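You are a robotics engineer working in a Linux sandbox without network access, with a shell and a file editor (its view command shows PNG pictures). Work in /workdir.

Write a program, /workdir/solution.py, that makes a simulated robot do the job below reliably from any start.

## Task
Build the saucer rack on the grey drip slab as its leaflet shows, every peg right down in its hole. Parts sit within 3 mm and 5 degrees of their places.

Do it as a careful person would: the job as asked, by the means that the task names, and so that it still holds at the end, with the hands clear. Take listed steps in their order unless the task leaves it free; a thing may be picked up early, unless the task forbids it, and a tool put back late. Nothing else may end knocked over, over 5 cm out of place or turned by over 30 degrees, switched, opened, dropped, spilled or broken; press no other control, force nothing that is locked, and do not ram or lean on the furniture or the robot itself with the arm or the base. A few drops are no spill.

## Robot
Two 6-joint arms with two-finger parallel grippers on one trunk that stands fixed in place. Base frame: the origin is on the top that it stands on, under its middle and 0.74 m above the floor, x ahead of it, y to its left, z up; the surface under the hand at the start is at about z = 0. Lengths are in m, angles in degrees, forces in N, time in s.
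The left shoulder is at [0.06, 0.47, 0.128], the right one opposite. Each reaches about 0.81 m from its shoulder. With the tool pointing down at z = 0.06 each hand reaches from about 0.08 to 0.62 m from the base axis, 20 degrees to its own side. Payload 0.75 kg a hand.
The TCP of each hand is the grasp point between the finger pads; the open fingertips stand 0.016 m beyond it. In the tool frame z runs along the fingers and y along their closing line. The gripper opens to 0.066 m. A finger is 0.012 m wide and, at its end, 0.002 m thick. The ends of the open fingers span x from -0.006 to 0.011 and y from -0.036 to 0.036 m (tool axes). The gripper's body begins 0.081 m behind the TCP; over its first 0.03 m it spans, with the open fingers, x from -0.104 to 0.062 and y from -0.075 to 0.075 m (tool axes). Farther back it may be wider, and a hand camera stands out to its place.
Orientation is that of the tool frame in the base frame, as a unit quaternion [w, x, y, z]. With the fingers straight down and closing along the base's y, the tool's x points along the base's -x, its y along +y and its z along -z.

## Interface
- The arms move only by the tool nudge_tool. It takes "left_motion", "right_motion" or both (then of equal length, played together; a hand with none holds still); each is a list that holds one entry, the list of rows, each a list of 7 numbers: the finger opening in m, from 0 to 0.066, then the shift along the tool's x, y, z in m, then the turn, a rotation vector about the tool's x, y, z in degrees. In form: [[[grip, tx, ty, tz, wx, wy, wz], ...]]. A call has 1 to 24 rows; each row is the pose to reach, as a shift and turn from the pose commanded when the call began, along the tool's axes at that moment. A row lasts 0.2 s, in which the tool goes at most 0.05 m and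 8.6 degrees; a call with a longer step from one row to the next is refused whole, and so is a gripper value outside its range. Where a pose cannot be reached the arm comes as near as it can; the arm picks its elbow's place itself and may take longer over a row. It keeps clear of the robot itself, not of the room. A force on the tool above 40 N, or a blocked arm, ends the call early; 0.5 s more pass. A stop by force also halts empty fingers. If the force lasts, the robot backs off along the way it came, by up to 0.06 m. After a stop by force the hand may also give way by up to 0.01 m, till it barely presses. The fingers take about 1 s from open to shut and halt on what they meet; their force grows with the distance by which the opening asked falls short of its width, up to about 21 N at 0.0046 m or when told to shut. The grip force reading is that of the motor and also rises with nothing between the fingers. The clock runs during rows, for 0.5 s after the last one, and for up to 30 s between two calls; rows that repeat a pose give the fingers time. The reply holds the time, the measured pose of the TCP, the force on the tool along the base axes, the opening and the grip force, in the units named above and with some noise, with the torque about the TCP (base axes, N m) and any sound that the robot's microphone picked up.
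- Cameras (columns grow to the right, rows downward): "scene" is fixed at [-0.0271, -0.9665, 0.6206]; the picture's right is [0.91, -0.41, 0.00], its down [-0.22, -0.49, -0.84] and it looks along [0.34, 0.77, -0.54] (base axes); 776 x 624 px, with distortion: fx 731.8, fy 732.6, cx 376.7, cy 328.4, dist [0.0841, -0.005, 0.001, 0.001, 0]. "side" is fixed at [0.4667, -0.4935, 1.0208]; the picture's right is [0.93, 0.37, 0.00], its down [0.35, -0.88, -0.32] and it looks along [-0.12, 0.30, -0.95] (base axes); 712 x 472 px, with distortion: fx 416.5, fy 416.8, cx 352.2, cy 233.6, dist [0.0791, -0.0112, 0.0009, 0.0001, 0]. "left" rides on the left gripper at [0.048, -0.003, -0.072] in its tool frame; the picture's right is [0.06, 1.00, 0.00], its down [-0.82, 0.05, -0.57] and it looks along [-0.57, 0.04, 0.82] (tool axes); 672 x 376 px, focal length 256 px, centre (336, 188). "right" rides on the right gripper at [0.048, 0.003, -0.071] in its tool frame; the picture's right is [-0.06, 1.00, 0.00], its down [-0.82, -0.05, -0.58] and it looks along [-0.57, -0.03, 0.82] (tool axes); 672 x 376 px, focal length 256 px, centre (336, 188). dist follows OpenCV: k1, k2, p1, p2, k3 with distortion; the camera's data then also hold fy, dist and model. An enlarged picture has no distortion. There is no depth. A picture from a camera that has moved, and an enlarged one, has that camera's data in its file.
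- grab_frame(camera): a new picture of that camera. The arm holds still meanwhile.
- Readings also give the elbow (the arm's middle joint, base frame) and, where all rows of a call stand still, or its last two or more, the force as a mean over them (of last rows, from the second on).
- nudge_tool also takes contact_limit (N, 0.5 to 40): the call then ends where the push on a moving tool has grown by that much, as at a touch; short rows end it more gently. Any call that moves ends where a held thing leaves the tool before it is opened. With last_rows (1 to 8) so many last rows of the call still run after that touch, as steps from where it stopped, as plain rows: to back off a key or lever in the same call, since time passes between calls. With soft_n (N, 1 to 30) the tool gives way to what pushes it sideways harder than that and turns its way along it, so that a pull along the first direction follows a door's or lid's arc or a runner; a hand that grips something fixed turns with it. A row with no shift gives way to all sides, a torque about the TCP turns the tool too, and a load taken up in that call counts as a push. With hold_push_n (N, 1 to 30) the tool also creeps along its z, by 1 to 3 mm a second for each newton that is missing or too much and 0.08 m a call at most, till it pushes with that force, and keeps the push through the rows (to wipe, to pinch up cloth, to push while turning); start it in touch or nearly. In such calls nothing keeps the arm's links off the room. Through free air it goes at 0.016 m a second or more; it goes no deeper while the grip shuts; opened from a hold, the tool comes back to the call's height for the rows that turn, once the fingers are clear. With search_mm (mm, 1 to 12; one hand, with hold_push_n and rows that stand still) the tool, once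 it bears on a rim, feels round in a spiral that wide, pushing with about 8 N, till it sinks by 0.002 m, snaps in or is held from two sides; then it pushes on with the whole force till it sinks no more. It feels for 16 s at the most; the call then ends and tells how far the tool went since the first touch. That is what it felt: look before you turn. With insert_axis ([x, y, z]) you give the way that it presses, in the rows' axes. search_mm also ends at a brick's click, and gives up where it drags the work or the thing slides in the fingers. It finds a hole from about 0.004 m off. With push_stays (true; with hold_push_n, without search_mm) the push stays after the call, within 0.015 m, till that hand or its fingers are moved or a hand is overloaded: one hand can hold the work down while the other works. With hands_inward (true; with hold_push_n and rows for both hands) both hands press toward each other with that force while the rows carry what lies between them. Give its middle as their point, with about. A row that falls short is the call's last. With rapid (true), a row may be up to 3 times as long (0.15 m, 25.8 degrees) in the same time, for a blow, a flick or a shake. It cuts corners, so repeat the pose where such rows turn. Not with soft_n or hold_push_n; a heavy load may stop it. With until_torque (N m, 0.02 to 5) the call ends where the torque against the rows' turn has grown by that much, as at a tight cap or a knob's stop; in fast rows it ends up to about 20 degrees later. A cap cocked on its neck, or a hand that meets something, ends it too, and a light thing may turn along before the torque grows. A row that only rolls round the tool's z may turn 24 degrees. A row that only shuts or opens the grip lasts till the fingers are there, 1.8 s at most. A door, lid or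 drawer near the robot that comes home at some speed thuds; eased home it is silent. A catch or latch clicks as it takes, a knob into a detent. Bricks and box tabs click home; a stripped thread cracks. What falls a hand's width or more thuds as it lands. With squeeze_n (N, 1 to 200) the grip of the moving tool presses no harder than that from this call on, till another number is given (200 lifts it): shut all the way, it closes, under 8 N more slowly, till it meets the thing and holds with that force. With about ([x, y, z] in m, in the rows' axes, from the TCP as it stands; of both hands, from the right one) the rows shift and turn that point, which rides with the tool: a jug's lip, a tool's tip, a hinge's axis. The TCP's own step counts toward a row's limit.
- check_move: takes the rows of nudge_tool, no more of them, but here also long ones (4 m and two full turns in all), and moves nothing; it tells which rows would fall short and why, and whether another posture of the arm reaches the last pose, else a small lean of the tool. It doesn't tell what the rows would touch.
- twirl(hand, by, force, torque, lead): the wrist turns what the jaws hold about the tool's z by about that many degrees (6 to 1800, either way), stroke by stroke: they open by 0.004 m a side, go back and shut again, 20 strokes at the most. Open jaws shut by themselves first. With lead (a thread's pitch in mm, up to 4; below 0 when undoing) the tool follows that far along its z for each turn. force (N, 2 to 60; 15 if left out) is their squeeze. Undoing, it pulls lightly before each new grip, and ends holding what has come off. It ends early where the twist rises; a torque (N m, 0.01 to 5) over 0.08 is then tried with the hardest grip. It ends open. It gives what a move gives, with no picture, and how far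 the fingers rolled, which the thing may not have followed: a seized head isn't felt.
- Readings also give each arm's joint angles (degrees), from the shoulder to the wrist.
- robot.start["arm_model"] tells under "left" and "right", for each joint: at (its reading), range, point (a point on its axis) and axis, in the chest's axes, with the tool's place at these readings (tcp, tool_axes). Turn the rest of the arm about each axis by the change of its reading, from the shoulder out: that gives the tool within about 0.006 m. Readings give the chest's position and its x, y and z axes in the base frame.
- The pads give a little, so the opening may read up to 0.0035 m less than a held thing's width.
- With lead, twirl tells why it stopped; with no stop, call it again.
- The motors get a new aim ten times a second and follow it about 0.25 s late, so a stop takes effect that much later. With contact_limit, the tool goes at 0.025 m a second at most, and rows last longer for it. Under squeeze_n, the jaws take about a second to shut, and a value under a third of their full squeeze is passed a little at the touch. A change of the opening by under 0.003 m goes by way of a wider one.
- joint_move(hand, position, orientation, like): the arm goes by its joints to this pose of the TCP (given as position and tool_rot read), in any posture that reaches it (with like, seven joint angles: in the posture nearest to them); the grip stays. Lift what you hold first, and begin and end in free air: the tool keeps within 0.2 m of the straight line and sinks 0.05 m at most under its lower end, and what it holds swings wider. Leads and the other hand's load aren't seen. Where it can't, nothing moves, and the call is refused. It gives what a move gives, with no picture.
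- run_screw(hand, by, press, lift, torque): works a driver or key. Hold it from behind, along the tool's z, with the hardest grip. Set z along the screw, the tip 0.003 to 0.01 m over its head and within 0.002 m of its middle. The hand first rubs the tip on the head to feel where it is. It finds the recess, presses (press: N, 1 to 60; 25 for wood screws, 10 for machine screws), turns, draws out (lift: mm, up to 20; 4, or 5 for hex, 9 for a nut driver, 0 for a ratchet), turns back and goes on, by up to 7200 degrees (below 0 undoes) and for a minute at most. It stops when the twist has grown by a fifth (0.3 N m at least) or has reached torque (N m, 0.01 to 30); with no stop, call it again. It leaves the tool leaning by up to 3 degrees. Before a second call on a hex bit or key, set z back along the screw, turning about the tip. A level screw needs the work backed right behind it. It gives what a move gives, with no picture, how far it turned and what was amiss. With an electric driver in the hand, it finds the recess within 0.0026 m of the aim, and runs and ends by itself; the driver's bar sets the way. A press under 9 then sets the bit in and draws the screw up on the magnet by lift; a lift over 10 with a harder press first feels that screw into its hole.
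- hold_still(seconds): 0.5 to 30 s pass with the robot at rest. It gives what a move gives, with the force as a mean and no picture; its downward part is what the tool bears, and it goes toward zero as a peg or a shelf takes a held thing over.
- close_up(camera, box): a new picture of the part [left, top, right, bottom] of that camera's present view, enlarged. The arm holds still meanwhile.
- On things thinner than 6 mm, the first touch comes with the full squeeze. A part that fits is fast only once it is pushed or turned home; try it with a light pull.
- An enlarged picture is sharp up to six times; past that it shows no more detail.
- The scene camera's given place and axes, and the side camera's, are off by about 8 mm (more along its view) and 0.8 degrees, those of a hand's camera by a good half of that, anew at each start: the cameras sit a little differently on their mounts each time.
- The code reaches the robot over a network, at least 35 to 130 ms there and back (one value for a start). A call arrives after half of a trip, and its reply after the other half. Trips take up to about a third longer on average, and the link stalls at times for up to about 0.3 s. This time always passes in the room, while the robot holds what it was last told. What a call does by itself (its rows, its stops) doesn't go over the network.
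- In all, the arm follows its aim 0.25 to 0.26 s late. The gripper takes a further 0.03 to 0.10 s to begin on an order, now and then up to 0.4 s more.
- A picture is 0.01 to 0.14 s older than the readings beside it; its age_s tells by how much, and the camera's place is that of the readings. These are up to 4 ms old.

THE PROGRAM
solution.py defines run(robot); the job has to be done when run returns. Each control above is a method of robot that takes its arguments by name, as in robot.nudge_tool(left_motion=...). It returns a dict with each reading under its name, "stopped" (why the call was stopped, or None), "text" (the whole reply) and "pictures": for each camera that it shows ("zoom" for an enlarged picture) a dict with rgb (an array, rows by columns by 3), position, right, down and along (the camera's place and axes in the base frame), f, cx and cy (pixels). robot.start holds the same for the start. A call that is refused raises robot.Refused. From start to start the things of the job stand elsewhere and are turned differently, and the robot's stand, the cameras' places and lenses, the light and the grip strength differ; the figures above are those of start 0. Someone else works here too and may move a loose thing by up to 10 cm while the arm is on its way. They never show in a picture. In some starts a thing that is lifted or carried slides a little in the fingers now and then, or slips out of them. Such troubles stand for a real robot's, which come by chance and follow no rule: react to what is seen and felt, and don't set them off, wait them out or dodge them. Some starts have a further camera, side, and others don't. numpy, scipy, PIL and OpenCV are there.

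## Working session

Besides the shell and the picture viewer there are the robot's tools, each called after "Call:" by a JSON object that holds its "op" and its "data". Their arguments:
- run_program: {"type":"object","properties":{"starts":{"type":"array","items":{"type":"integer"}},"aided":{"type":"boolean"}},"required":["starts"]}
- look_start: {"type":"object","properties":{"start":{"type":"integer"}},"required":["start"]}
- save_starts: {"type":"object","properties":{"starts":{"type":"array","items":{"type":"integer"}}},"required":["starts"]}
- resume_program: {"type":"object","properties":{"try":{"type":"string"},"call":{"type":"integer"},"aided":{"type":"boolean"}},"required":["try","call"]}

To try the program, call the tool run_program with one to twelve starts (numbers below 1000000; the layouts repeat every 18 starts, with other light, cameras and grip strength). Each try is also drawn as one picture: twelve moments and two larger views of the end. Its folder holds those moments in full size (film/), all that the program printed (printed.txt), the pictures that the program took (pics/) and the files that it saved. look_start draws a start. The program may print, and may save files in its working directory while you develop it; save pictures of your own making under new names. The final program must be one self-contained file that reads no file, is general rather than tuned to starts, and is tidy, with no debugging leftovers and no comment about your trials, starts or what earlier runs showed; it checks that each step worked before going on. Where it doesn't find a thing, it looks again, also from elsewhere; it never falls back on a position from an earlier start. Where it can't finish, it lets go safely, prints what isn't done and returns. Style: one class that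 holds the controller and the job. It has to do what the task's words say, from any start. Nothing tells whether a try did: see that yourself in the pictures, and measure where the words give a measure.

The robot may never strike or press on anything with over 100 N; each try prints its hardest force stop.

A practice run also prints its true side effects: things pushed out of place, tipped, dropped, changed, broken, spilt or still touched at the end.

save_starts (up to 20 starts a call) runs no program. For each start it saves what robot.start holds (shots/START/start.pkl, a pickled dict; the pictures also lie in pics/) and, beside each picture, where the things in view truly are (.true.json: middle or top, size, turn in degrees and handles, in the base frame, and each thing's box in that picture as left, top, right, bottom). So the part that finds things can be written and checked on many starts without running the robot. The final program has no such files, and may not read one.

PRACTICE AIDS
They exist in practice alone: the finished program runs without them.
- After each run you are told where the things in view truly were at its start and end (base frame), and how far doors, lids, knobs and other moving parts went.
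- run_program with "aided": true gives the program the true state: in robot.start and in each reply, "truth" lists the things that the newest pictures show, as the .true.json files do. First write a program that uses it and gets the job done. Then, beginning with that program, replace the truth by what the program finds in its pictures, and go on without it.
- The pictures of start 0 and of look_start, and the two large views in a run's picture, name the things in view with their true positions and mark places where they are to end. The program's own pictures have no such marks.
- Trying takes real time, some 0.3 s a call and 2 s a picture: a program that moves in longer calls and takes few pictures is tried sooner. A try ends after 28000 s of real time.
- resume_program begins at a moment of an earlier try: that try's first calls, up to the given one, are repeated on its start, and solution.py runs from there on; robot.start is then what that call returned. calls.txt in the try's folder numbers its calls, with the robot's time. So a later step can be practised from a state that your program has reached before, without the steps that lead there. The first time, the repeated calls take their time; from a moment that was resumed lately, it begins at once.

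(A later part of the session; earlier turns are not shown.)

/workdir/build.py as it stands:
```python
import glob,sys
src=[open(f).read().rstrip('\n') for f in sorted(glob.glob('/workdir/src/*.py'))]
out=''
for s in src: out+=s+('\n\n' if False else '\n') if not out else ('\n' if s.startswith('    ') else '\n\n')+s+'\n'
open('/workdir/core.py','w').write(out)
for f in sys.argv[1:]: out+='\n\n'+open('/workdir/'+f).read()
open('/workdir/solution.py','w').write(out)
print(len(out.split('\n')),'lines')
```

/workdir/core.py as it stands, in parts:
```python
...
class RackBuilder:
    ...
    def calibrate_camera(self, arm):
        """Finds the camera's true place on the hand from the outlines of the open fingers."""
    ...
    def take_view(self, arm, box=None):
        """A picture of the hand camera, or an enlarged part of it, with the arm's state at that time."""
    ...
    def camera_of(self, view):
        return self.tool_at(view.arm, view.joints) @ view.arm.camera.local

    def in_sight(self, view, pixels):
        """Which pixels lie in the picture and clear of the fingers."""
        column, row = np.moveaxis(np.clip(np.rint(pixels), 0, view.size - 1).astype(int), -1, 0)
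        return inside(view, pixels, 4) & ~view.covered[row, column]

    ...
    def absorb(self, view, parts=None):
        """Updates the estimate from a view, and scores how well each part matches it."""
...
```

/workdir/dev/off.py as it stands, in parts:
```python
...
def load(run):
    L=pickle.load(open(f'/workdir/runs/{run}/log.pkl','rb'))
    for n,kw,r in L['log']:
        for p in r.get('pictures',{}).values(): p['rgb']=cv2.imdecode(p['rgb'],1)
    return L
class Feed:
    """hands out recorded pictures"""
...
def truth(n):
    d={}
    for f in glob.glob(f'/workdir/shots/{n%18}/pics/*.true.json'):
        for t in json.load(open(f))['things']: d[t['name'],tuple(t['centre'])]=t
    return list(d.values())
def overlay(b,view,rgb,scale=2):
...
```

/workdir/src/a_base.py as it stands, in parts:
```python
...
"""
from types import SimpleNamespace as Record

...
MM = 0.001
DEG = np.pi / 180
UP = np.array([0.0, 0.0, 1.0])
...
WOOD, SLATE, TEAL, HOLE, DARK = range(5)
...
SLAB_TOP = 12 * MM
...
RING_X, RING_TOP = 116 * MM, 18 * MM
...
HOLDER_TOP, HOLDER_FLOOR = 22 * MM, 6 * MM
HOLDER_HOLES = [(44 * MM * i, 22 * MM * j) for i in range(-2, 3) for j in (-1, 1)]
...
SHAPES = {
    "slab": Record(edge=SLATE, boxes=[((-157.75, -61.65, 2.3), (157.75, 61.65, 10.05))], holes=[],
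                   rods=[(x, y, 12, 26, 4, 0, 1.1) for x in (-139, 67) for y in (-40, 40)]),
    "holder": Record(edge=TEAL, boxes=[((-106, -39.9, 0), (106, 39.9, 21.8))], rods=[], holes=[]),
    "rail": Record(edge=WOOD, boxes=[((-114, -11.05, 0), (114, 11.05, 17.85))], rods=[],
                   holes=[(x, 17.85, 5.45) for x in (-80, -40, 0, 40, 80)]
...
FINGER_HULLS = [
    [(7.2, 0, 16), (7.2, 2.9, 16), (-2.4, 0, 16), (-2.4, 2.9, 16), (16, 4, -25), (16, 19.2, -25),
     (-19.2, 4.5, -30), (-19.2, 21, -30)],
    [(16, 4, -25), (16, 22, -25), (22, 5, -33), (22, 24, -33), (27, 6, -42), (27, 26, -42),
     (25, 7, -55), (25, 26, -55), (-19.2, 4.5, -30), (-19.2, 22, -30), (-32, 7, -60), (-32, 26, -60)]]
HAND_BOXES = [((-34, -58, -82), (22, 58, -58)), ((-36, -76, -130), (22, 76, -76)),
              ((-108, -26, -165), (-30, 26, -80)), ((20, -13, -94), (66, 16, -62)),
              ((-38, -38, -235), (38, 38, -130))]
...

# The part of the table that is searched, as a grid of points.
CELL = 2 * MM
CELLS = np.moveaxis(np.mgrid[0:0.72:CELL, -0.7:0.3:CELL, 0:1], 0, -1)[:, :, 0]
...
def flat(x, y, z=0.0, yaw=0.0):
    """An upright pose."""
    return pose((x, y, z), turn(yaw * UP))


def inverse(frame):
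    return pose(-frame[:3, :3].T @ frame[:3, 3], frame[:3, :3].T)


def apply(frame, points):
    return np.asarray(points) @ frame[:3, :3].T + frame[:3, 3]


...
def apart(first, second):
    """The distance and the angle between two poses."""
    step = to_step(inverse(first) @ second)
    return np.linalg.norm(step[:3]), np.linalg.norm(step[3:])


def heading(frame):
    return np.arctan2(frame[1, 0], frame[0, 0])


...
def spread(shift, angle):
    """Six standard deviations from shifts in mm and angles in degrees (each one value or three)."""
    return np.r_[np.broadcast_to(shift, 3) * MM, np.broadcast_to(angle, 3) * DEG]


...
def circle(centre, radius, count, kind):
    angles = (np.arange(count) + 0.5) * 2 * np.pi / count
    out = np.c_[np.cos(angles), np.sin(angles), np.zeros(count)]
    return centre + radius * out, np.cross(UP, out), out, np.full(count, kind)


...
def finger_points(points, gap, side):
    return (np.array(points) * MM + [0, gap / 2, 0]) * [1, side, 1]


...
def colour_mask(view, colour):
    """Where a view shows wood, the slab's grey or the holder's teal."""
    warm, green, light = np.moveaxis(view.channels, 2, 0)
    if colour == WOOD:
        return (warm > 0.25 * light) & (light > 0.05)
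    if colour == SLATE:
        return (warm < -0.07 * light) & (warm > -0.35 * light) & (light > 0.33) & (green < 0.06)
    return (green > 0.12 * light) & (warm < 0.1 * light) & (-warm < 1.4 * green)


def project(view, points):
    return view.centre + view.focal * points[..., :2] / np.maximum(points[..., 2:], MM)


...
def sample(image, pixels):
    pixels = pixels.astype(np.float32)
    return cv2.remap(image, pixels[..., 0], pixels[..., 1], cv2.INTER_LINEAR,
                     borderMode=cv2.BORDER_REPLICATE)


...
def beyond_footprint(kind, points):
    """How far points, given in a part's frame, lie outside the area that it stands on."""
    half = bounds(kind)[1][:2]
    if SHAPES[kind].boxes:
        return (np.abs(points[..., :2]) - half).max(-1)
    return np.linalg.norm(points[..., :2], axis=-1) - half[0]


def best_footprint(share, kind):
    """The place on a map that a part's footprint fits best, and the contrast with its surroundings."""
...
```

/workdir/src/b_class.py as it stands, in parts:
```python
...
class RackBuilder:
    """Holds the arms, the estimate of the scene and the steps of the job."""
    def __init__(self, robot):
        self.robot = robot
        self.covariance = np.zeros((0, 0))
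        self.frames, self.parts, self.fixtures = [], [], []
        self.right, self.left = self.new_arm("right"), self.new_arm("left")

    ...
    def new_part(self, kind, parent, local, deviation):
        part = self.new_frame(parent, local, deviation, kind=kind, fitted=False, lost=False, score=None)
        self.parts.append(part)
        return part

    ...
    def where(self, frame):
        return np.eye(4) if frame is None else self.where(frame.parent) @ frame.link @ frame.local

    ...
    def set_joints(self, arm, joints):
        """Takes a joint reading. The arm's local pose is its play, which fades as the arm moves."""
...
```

View /workdir/pics/t.png

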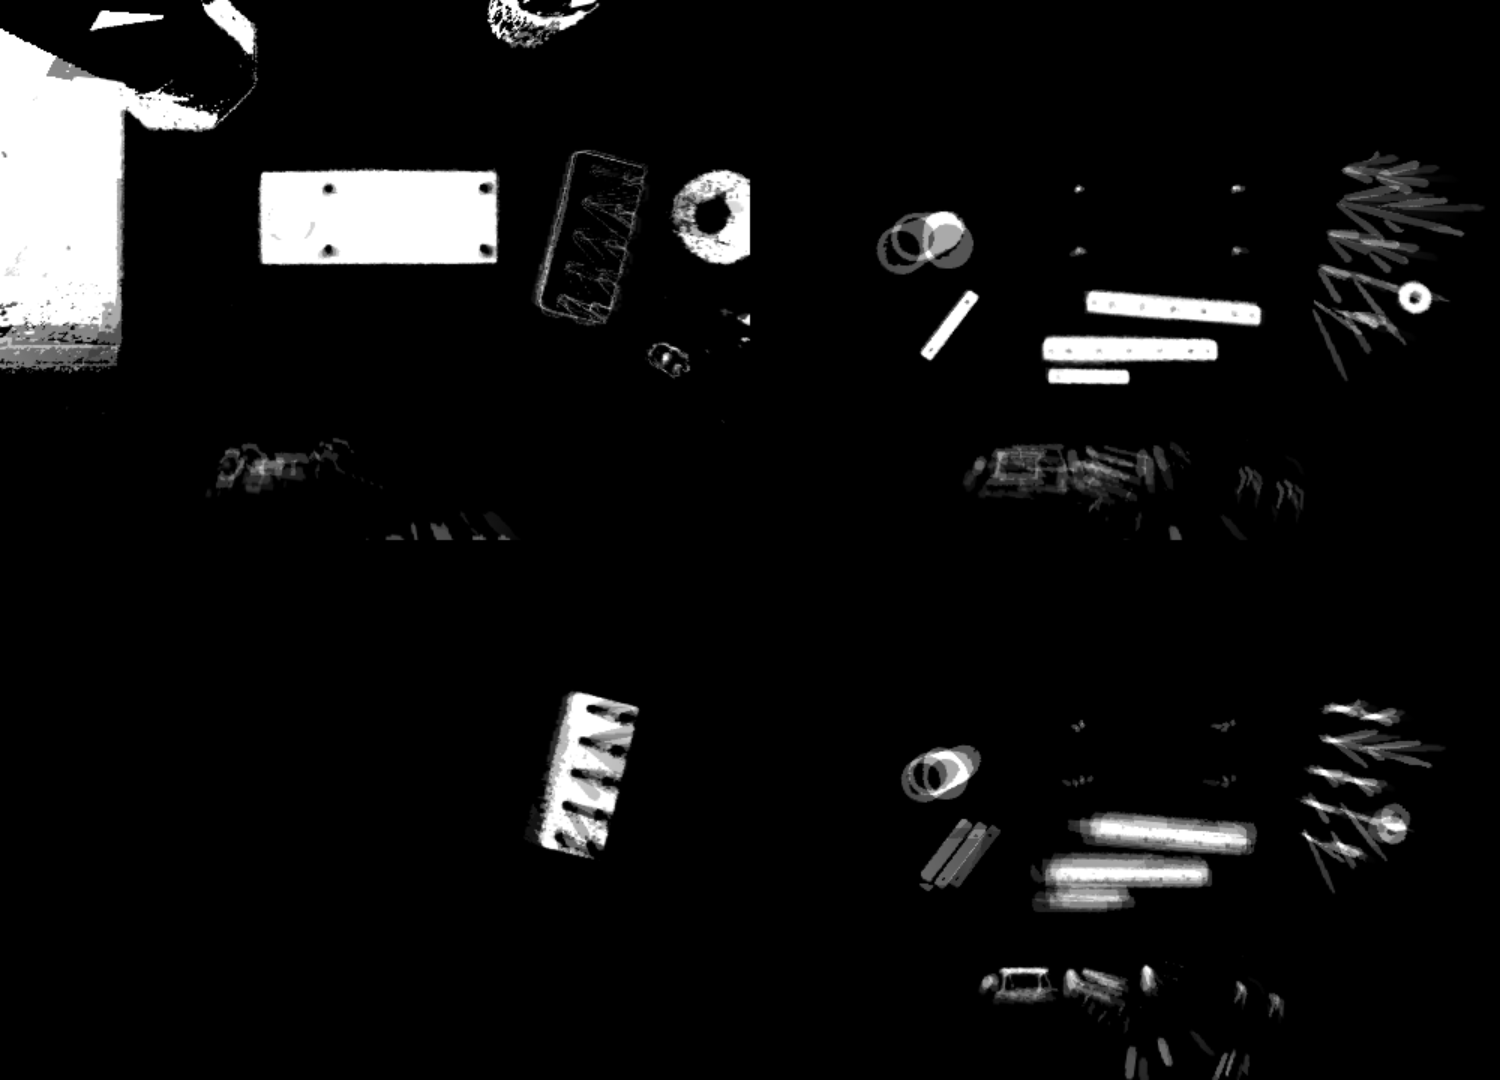

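View /workdir/pics/t2.png

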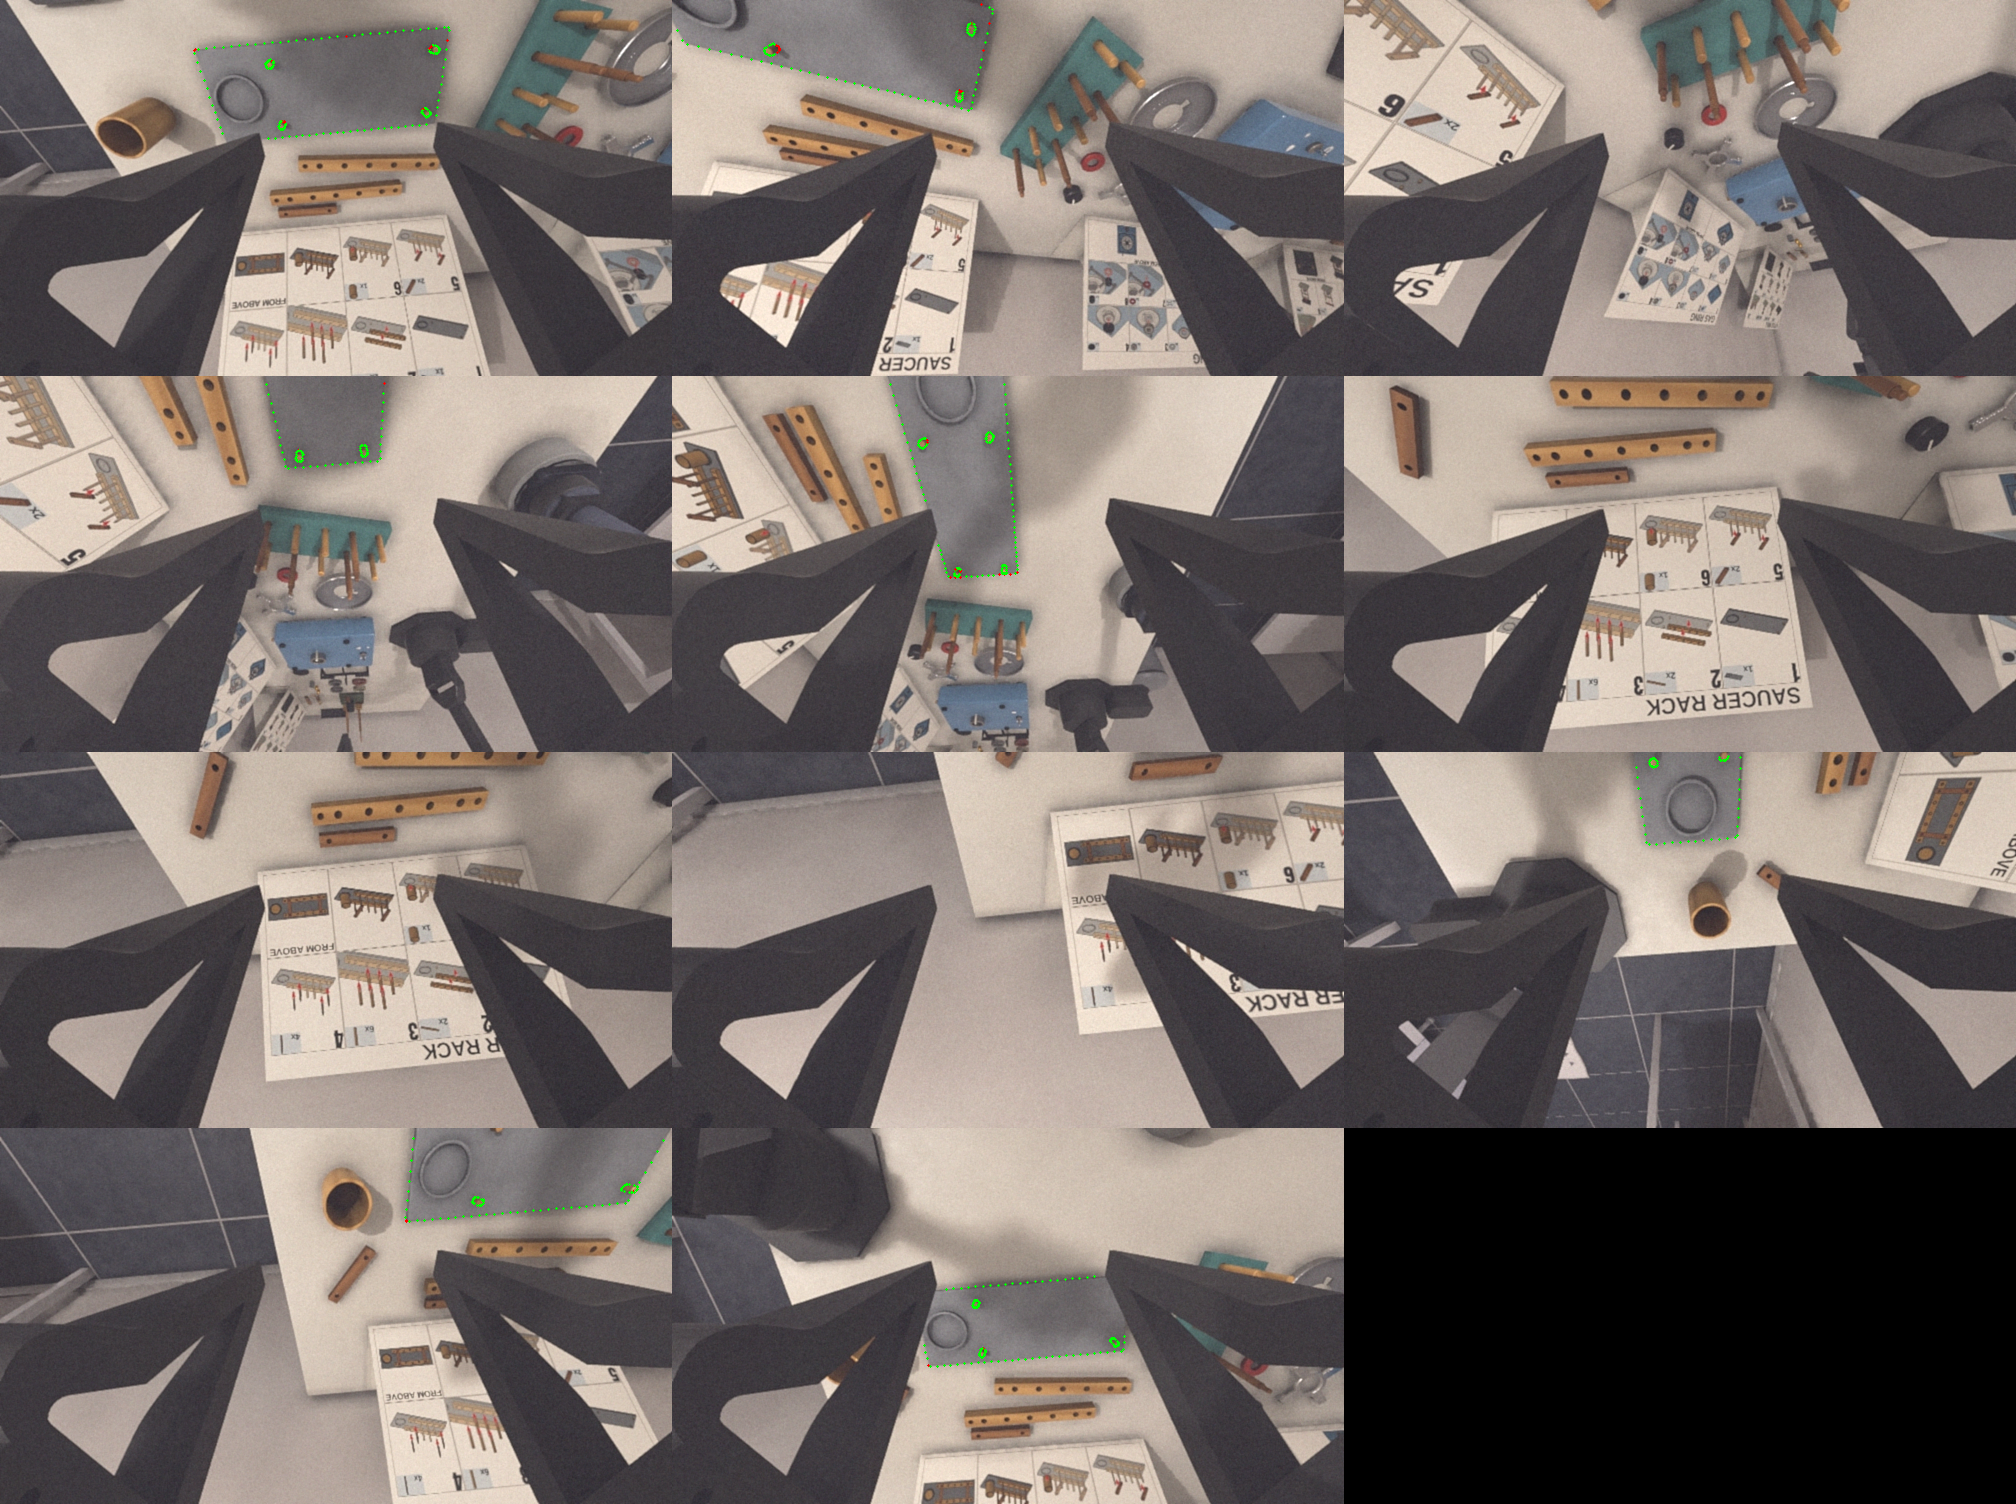

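```bash
cd /workdir && python3 - <<'E'
s=open('/workdir/src/a_base.py').read()
s=s.replace('''        return (warm > 0.25 * light) & (light > 0.05)
''','''        return (warm > np.clip(light - 0.2, 0.06, 0.25) * light) & (green + 0.85 * warm > -0.01)
''').replace("& (light > 0.33) & (green < 0.06)\n    return (green","& (light > 0.27) & (green < 0.06)\n    return (green")
s+='''

def triangulate(first, second):
    """The points in the room where the features of two views agree."""
    pairs = cv2.BFMatcher().knnMatch(first.codes, second.codes, k=2)
    best = np.array([(a.queryIdx, a.trainIdx) for a, b in pairs if a.distance < 0.8 * b.distance], int)
    a, b = first.rays[best.reshape(-1, 2)[:, 0]], second.rays[best.reshape(-1, 2)[:, 1]]
    normal, baseline = np.cross(a, b), second.eye - first.eye
    sine = np.linalg.norm(normal, axis=1) + 1e-9
    depth = (np.cross(baseline, b) * normal).sum(1) / sine ** 2
    good = (sine > 0.15) & (np.abs(normal @ baseline) < 2.5 * MM * sine) & (depth > 0.1) & (depth < 0.7)
    return first.eye + a[good] * depth[good, None]


def leaning_card(points):
    """The corners of a solid around the leaning card that most of these points lie on, or None."""
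    terms = np.c_[np.ones(len(points)), points[:, 1:]]
    trios = np.random.default_rng(0).integers(len(points), size=(400, 3))
    planes = (np.linalg.pinv(terms[trios]) @ points[trios, :1])[..., 0]
    near = (np.abs(planes @ terms.T - points[:, 0]) < 3 * MM) & (np.abs(planes[:, 2:] - 0.7) < 0.6)
    on_card = near[near.sum(1).argmax()]
    if on_card.sum() < 12:
        return None
    plane = np.linalg.lstsq(terms[on_card], points[on_card, 0], rcond=None)[0]
    low, high = points[on_card].min(0) - 0.025, points[on_card].max(0) + 0.025
    return np.array([(x, y, z) for y in (low[1], high[1]) for z in (0, max(high[2], 0.2))
                     for x in (plane @ (1, y, z), high[0] + 0.2)])


# ---------------------------------------------------------------- solids

def solid(corners):
    """A convex solid as the planes of its faces and points along its edges."""
    hull = ConvexHull(corners)
    edges = {tuple(sorted(np.delete(face, k)))
             for index, face in enumerate(hull.simplices) for k in range(3)
             if hull.equations[index, :3] @ hull.equations[hull.neighbors[index, k], :3] < 0.999}
    points = [np.linspace(a, b, 2 + int(np.linalg.norm(b - a) / (8 * MM))) for a, b in hull.points[list(edges)]]
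    return Record(planes=np.unique(hull.equations.round(5), axis=0),
                  points=np.unique(np.concatenate(points).round(5), axis=0))


def block(low, high):
    return [(x, y, z) for x in (low[0], high[0]) for y in (low[1], high[1]) for z in (low[2], high[2])]


def prism(x, y, foot, top, radius, sides=8):
    rim = circle(np.array([x, y, 0.0]), radius / np.cos(np.pi / sides), sides, WOOD)[0]
    return np.r_[rim + foot * UP, rim + top * UP]


@cache
def part_solids(kind):
    shape = SHAPES[kind]
    corners = [block(*box) for box in shape.boxes]
    corners += [prism(*rod[:5], sides=16 if rod[4] > 10 else 8) for rod in shape.rods]
    if kind == "slab":
        corners = [block((-158, -62, 0), (158, 62, 12)), *corners[1:], prism(RING_X / MM, 0, 12, 18, 32)]
    return [solid(np.array(points) * MM) for points in corners]


@cache
def hand_solids(gap_mm):
    return ([solid(finger_points(hull, gap_mm * MM, side)) for side in (-1, 1) for hull in FINGER_HULLS]
            + [solid(np.array(block(*box)) * MM) for box in HAND_BOXES])


def joined(placed):
    """One body made of (pose, solids) pairs."""
    planes = [piece.planes @ inverse(frame) for frame, pieces in placed for piece in pieces]
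    return Record(planes=np.concatenate(planes), starts=np.cumsum([0] + [len(rows) for rows in planes[:-1]]),
                  points=np.concatenate([apply(frame, piece.points) for frame, pieces in placed
                                         for piece in pieces]))


def nearest(body, points):
    """A lower bound for the distance of points from a body; negative for a point inside it."""
    heights = body.planes[:, :3] @ points.T + body.planes[:, 3:]
    return np.maximum.reduceat(heights, body.starts).min(initial=np.inf)


def clearance(hand, tool, room):
    """The gap between a body that rides on the tool and the room, at a pose of the tool."""
    own, others = apply(tool, hand.points), apply(inverse(tool), room.points)
    close = ((others > hand.points.min(0) - 0.03) & (others < hand.points.max(0) + 0.03)).all(1)
    lowest = own[np.argsort(own[:, 2])[:250]]
    return min(nearest(hand, others[close]), nearest(room, lowest), lowest[0, 2] + 4 * MM)
'''
s=s.replace('from types import','from functools import cache\nfrom itertools import combinations\nfrom types import')
open('/workdir/src/a_base.py','w').write(s)
E
cat > src/d_find.py <<'E'
    # ------------------------------------------------------------ finding the parts

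    def colour_share(self, views, points, colour):
        """For each point, the share of the views with it in sight that show this colour there."""
        shown, seen = np.zeros(points.shape[:-1]), np.zeros(points.shape[:-1])
        for view in views:
            camera = self.camera_of(view)
            local, rays = apply(inverse(camera), points), points - camera[:3, 3]
            pixels = project(view, local)
            steep = -rays[..., 2] / np.linalg.norm(rays, axis=-1)
            weight = (self.in_sight(view, pixels) & (local[..., 2] > 0.03)) * np.clip(4 * steep - 2, 0, 1)
            shown += weight * sample(np.float32(colour_mask(view, colour)), pixels)
            seen += weight
        return shown / np.maximum(seen, 0.05)

    def find_slab(self, views):
        """The slab's pose, turned so that its pins are where the views show them, or None."""
        score, place = best_footprint(self.colour_share(views, CELLS + SLAB_TOP * UP, SLATE), "slab")
        patch = np.mgrid[-12:13, -12:13, 19:20].reshape(3, -1).T
        pins = np.array([patch + (x, y, 0) for x, y, *_ in SHAPES["slab"].rods]) * MM
        choices = [place, place @ flat(0, 0, 0, np.pi)]
        wood = [self.colour_share(views, apply(choice, pins), WOOD).mean() for choice in choices]
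        return choices[np.argmax(wood)] if score > 0.6 and max(wood) > max(0.02, 2 * min(wood)) else None

    def free_cells(self, height):
        """The cells of the map that no known part and no card takes up at this height."""
        free = np.ones(CELLS.shape[:2], bool)
        for part in self.parts:
            if not part.lost and part.parent is None and part.kind != "slab":
                free &= beyond_footprint(part.kind, apply(inverse(self.where(part)), CELLS)) > 4 * MM
        for card in self.cards:
            free &= ((CELLS + (0.01, 0, height)) @ card.planes[:, :3].T + card.planes[:, 3]).max(-1) > 0
        return free

    def find_flat(self, views, kind):
        """The pose of one more part of this kind that rests on the table, or None."""
        height = {"holder": 20, "rail": 12, "bar": 8, "cup": 40}[kind] * MM
        share = self.colour_share(views, CELLS + height * UP, SHAPES[kind].edge)
        score, place = best_footprint(share * self.free_cells(height), kind)
        return place if score > (0.4 if kind == "holder" else 0.5) else None

    def find_pegs(self, views):
        """Adds a short or a tall peg for each hole of the holder that has none yet but shows one."""
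        for x, y in HOLDER_HOLES:
            seat = flat(x, y, HOLDER_FLOOR)
            if not any(part.parent is self.holder and apart(part.local, seat)[0] < 0.01 for part in self.parts):
                axis = np.array([np.linspace(0.025, 0.06, 8), np.linspace(0.078, 0.1, 8)])[..., None] * UP
                lower, upper = self.colour_share(views, apply(self.where(self.holder) @ seat, axis), WOOD).mean(1)
                if lower > 0.6:
                    self.new_part("tall peg" if upper > 0.7 else "short peg", self.holder, seat, IN_HOLE)

    def find_cards(self, views):
        """Measures the leaflets that lean behind the parts, so that the hand keeps clear of them."""
        features = []
        for view in views:
            grey = np.clip(200 * view.channels[..., 2], 0, 255).astype(np.uint8)
            keys, codes = cv2.SIFT_create(contrastThreshold=0.02).detectAndCompute(grey, np.uint8(~view.covered))
            if len(keys) > 2:
                camera = self.camera_of(view)
                rays = np.c_[(cv2.KeyPoint_convert(keys) - 0.25 - view.centre) / view.focal, np.ones(len(keys))]
                rays = rays / np.linalg.norm(rays, axis=1, keepdims=True) @ camera[:3, :3].T
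                features.append(Record(codes=codes, rays=rays, eye=camera[:3, 3]))
        points = np.concatenate([triangulate(*pair) for pair in combinations(features, 2)])
        points = points[(points[:, 0] > 0.45) & (points[:, 0] < 0.8) & (points[:, 2] > 0.022)]
        points = points[np.argsort(points[:, 1])]
        groups = np.split(points, 1 + np.flatnonzero(np.diff(points[:, 1]) > 0.06))
        cards = [leaning_card(group) for group in groups if len(group) >= 12]
        self.cards = [solid(corners) for corners in cards if corners is not None]
        self.card_points = points
E
python3 - <<'E'
s=open('/workdir/src/a_base.py').read()
s=s.replace('''
# The part of the table''','''
# Standard deviations of a part's pose: just found on the table, and standing in a hole.
ON_TABLE = np.array([4 * MM, 4 * MM, 0.05 * MM, 0.02 * DEG, 0.02 * DEG, 3 * DEG])
IN_HOLE = np.array([0.3 * MM, 0.3 * MM, 0.2 * MM, 0.2 * DEG, 0.2 * DEG, 0.0])

# The part of the table''')
open('/workdir/src/a_base.py','w').write(s)
s=open('/workdir/src/b_class.py').read()
s=s.replace('self.frames, self.parts, self.fixtures = [], [], []','self.frames, self.parts, self.cards = [], [], []\n        self.slab = self.holder = None')
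open('/workdir/src/b_class.py','w').write(s)
E
python3 build.py; cat > dev/det1.py <<'E'
from off import *
run=sys.argv[1]; n=int(run.split('start')[1]); L=load(run); F=Feed(L); b=RackBuilder(F); a=b.right
a.gap=0.066; print(b.calibrate_camera(a))
views=[b.take_view(a) for k in range(11)]
b.slab=b.new_part('slab',None,b.find_slab(views[:1]),spread((40,40,0.05),(0.02,0.02,8)))
for v in views: b.absorb(v)
t=time.time(); b.find_cards(views); print('cards',len(b.card_points),time.time()-t)
for c in b.cards: print(c.points.min(0),c.points.max(0),c.planes[c.planes[:,0]<-0.3]*[1,1,1,1000])
for kind in ('holder','rail','rail','cup','bar','bar'):
    t=time.time(); T=b.find_flat(views,kind); p=b.new_part(kind,None,T,ON_TABLE); print(kind,T[:2,3]*1e3,round(time.time()-t,2))
    if kind=='holder': b.holder=p
for v in views: b.absorb(v); print([None if p.score is None else round(p.score,2) for p in b.parts])
b.find_pegs(views)
ims=[]
for k,v in enumerate(views):
    t=time.time(); b.set_joints(a,v.joints); b.absorb(v); print([None if p.score is None else round(float(p.score),2) for p in b.parts],round(time.time()-t,2))
    ims.append(overlay(b,v,F.pics[1+k]['pictures']['right']['rgb'],1))
b.find_cards(views)
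for c in b.cards: print(c.points.min(0),c.points.max(0),c.planes[c.planes[:,0]<-0.3]*[1,1,1,1000])
tr=truth(n)
for p in b.parts:
    W=b.where(p); t=min(tr,key=lambda t:np.linalg.norm(W[:2,3]-t['centre'][:2])); print(p.kind,W[:3,3]*1e3,round(heading(W)/DEG,1),'|',t['name'],(W[:2,3]-t['centre'][:2])*1e3,t['yaw'])
ims.append(ims[0]*0)
P=b.card_points
for p in P: cv2.circle(ims[-1],(int((p[1]+.6)*600),int((p[0]-.4)*900)),1,(255,255,255),-1); cv2.circle(ims[-1],(int(p[2]*900),int((p[0]-.4)*900)),1,(0,255,255),-1)
cv2.imwrite('/workdir/pics/t2.png',np.vstack([np.hstack(ims[3*k:3*k+3]) for k in range(4)]))
E
cd dev; OMP_NUM_THREADS=1 python3 det1.py 005_start11 | sed 's/np.float64//g'; OMP_NUM_THREADS=1 python3 det1.py 005_start15 | sed 's/np.float64//g'
```

```text
930 lines
True
cards 1044 0.8276386260986328
[ 0.54 -0.44  0.  ] [0.92 0.03 0.29] [[ -0.87  -0.     0.5  468.27]]
[0.54 0.24 0.  ] [0.9  0.42 0.26] [[ -0.86   0.     0.5  465.15]]
holder [312.  74.] 0.73
rail [ 410. -136.] 0.65
rail [ 464. -196.] 0.76
cup [ 302. -428.] 0.24
bar [ 434. -436.] 0.9
bar [ 502. -250.] 0.94
[(0.92), (0.84), (1.0), (0.96), (1.0), None, (0.75)]
[(0.88), (0.78), (0.96), (1.0), None, None, None]
[None, (0.68), None, None, None, None, None]
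[(0.99), (0.74), (0.96), (1.0), None, None, None]
[(0.92), (0.6), (1.0), (1.0), None, None, (0.94)]
[None, None, (1.0), (1.0), None, (0.54), (0.75)]
[None, None, (1.0), (0.98), None, (1.0), (0.65)]
[None, None, None, None, None, None, (0.79)]
[(1.0), None, None, (1.0), (1.0), None, None]
[(0.97), None, (0.68), None, (1.0), (0.94), None]
[(0.97), None, (0.96), (0.96), None, None, (0.75)]
[0.94, 1.0, 1.0, 0.95, 1.0, None, 0.75, None, None, None, None, 1.0, 1.0, 0.89, 0.82, 0.95, 1.0] 0.23
[0.86, 0.92, 0.98, 1.0, None, None, None, 0.92, 0.92, 0.92, 0.96, 0.8, 0.96, 0.71, 0.91, 1.0, 1.0] 0.23
[None, 0.93, None, None, None, None, None, 0.95, 0.88, 0.61, 1.0, 0.96, 1.0, 0.87, 0.92, 0.92, None] 0.18
[0.99, 0.91, 0.96, 1.0, None, None, None, 0.92, None, 0.78, 0.95, 0.95, 0.9, 0.89, 0.89, 0.91, 0.96] 0.22
[0.93, 0.79, 1.0, 1.0, None, None, 0.94, 0.85, 0.5, 0.71, 0.94, 1.0, 0.94, 0.63, 0.7, 1.0, 0.86] 0.22
[None, None, 1.0, 1.0, None, 0.54, 0.79, None, 0.95, None, None, None, None, None, None, None, None] 0.15
[None, None, 1.0, 0.98, None, 1.0, 0.65, None, None, None, None, None, None, None, None, None, None] 0.11
[None, None, None, None, None, None, 0.79, None, None, None, None, None, None, None, None, None, None] 0.08
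[1.0, None, None, 1.0, 1.0, None, None, None, None, None, None, None, None, None, None, None, None] 0.13
[0.97, None, 0.65, None, 1.0, 0.94, None, None, None, None, None, None, None, None, None, None, None] 0.15
[0.98, None, 0.96, 0.96, None, None, 0.75, None, None, None, None, None, None, None, None, None, None] 0.12
[ 0.54 -0.43  0.  ] [0.91 0.03 0.29] [[ -0.87  -0.     0.5  465.7 ]]
[0.53 0.24 0.  ] [0.89 0.42 0.26] [[ -0.86  -0.     0.51 462.75]]
slab [ 288.77 -195.63    0.05] -89.7 | peg rail [-111.23  -53.63] 85.0
holder [313.51  86.03  -0.02] 165.8 | peg holder [6.51 4.03] -105.0
rail [ 407.97 -136.97   -0.02] 85.5 | peg rail [7.97 5.03] 85.0
rail [ 462.4  -194.59   -0.  ] 90.1 | peg rail [7.4  5.41] 90.0
cup [ 306.58 -442.86    0.01] -0.0 | teaspoon holder [9.58 4.14] 43.0
bar [ 432.37 -434.55   -0.01] 142.9 | handle bar [9.37 5.45] -37.0
bar [ 500.43 -249.11   -0.02] 89.7 | handle bar [8.43 4.89] 89.0
short peg [404.07  85.54   5.92] 165.8 | short peg [6.07 4.54] 75.0
tall peg [393.4   42.76   5.92] 165.8 | tall peg [6.4  4.76] 75.0
tall peg [361.57  96.33   5.93] 165.8 | tall peg [6.57 4.33] 75.0
short peg [350.68  53.68   5.97] 165.8 | short peg [6.68 4.68] 75.0
short peg [318.82 107.08   5.87] 165.8 | short peg [5.82 4.08] 75.0
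short peg [308.04  64.59   5.95] 165.8 | short peg [6.04 4.59] 75.0
tall peg [276.06 118.14   5.92] 165.8 | tall peg [6.06 4.14] 75.0
tall peg [265.36  75.49   5.88] 165.8 | tall peg [6.36 4.49] 75.0
short peg [233.44 128.82   5.86] 165.8 | short peg [6.44 3.82] 75.0
short peg [222.65  86.17   5.78] 165.8 | short peg [6.65 3.17] 75.0
True
cards 930 0.7798542976379395
[ 0.51 -0.37  0.  ] [0.89 0.07 0.28] [[ -0.87   0.03   0.5  450.96]]
[0.51 0.25 0.  ] [0.86 0.41 0.23] [[ -0.87   0.01   0.49 445.83]]
holder [244.  32.] 0.79
rail [ 402. -138.] 0.78
rail [482. 136.] 0.66
cup [ 230. -394.] 0.23
bar [ 394. -378.] 0.94
bar [ 478. -466.] 0.92
[(0.97), (0.83), (1.0), None, (1.0), None, None]
[(0.97), (0.74), (1.0), (0.95), None, (0.59), (0.83)]
[None, (0.62), (1.0), (0.96), None, None, None]
[(0.99), (0.71), (1.0), (0.75), None, None, None]
[(0.94), (0.69), (1.0), (0.62), None, None, None]
[None, None, (1.0), (1.0), None, (0.77), (0.75)]
[None, None, (1.0), (0.92), None, (0.82), (0.64)]
[None, None, None, None, None, None, (1.0)]
[(1.0), None, None, None, (1.0), (0.69), (0.46)]
[(0.9), (1.0), (1.0), None, (1.0), (1.0), (0.88)]
[(0.98), (0.89), (1.0), None, None, (0.88), None]
[0.99, 0.92, 1.0, None, 1.0, None, None, None, None, 0.84, 0.88, 1.0, 1.0, 1.0, 0.89, None, 1.0] 0.24
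[0.97, 0.97, 1.0, 0.95, None, 0.59, 0.83, 1.0, 1.0, 0.85, 0.93, 1.0, 1.0, 1.0, 0.79, 0.91, 1.0] 0.25
[None, 0.89, 1.0, 0.94, None, None, None, None, 1.0, 0.83, 0.85, 1.0, 1.0, 1.0, 0.93, 0.94, 1.0] 0.21
[0.98, 0.91, 1.0, 0.75, None, None, None, 1.0, 0.92, 0.9, 0.95, 0.91, 0.95, 1.0, 0.95, 0.86, 1.0] 0.23
[0.94, 0.88, 1.0, 0.74, None, None, None, 0.89, 1.0, 0.81, 0.92, 1.0, 1.0, 0.82, 0.83, 0.68, 0.5] 0.25
[None, None, 1.0, 1.0, None, 0.77, 0.75, None, None, None, None, None, None, None, None, None, None] 0.11
[None, None, 1.0, 0.92, None, 0.79, 0.65, None, None, None, None, None, None, None, None, None, None] 0.1
[None, None, None, None, None, None, 1.0, None, None, None, None, None, None, None, None, None, None] 0.08
[1.0, None, None, None, 1.0, 0.69, 0.46, None, None, None, None, None, None, None, None, None, None] 0.1
[0.9, 1.0, 1.0, None, 1.0, 1.0, 0.88, None, None, None, None, None, None, None, None, None, None] 0.16
[0.98, 1.0, 1.0, None, None, 0.88, None, 1.0, 1.0, 0.92, 0.92, None, None, None, None, None, None] 0.16
[ 0.51 -0.37  0.  ] [0.89 0.07 0.28] [[ -0.87   0.03   0.5  450.11]]
[0.51 0.25 0.  ] [0.86 0.41 0.23] [[ -0.87   0.     0.5  444.03]]
slab [ 265.87 -193.63    0.01] -89.4 | drip slab [-15.13   6.37] -90.0
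holder [244.97  49.64  -0.01] -3.2 | short peg [-19.03 -15.36] 86.0
rail [ 402.37 -138.19    0.  ] 96.5 | peg rail [-15.63   7.81] -84.0
rail [479.11 133.89   0.01] 1.8 | peg rail [-18.89   8.89] -179.0
cup [ 230.83 -412.46    0.02] -0.0 | teaspoon holder [-12.17   6.54] -168.0
bar [ 393.17 -377.54   -0.01] 38.1 | handle bar [-12.83   7.46] -142.0
bar [ 477.52 -465.9    -0.01] 13.3 | handle bar [-12.48   9.1 ] -167.0
short peg [155.81  32.42   5.88] -3.2 | short peg [-17.19   5.42] 86.0
short peg [158.22  76.33   5.82] -3.2 | short peg [-17.78   5.33] 86.0
tall peg [199.75  30.02   5.89] -3.2 | tall peg [-17.25   6.02] 86.0
tall peg [202.19  73.9    5.82] -3.2 | tall peg [-17.81   5.9 ] 86.0
short peg [243.64  27.49   5.96] -3.2 | short peg [-17.36   6.49] 86.0
short peg [246.09  71.37   5.89] -3.2 | short peg [-17.91   6.37] 86.0
short peg [287.61  24.97   5.96] -3.2 | short peg [-17.39   6.97] 86.0
tall peg [290.08  69.     5.94] -3.2 | tall peg [-17.92   7.  ] 86.0
tall peg [331.69  22.55   5.93] -3.2 | tall peg [-17.31   7.55] 86.0
short peg [333.91  66.5    5.94] -3.2 | short peg [-18.09   7.5 ] 86.0
```

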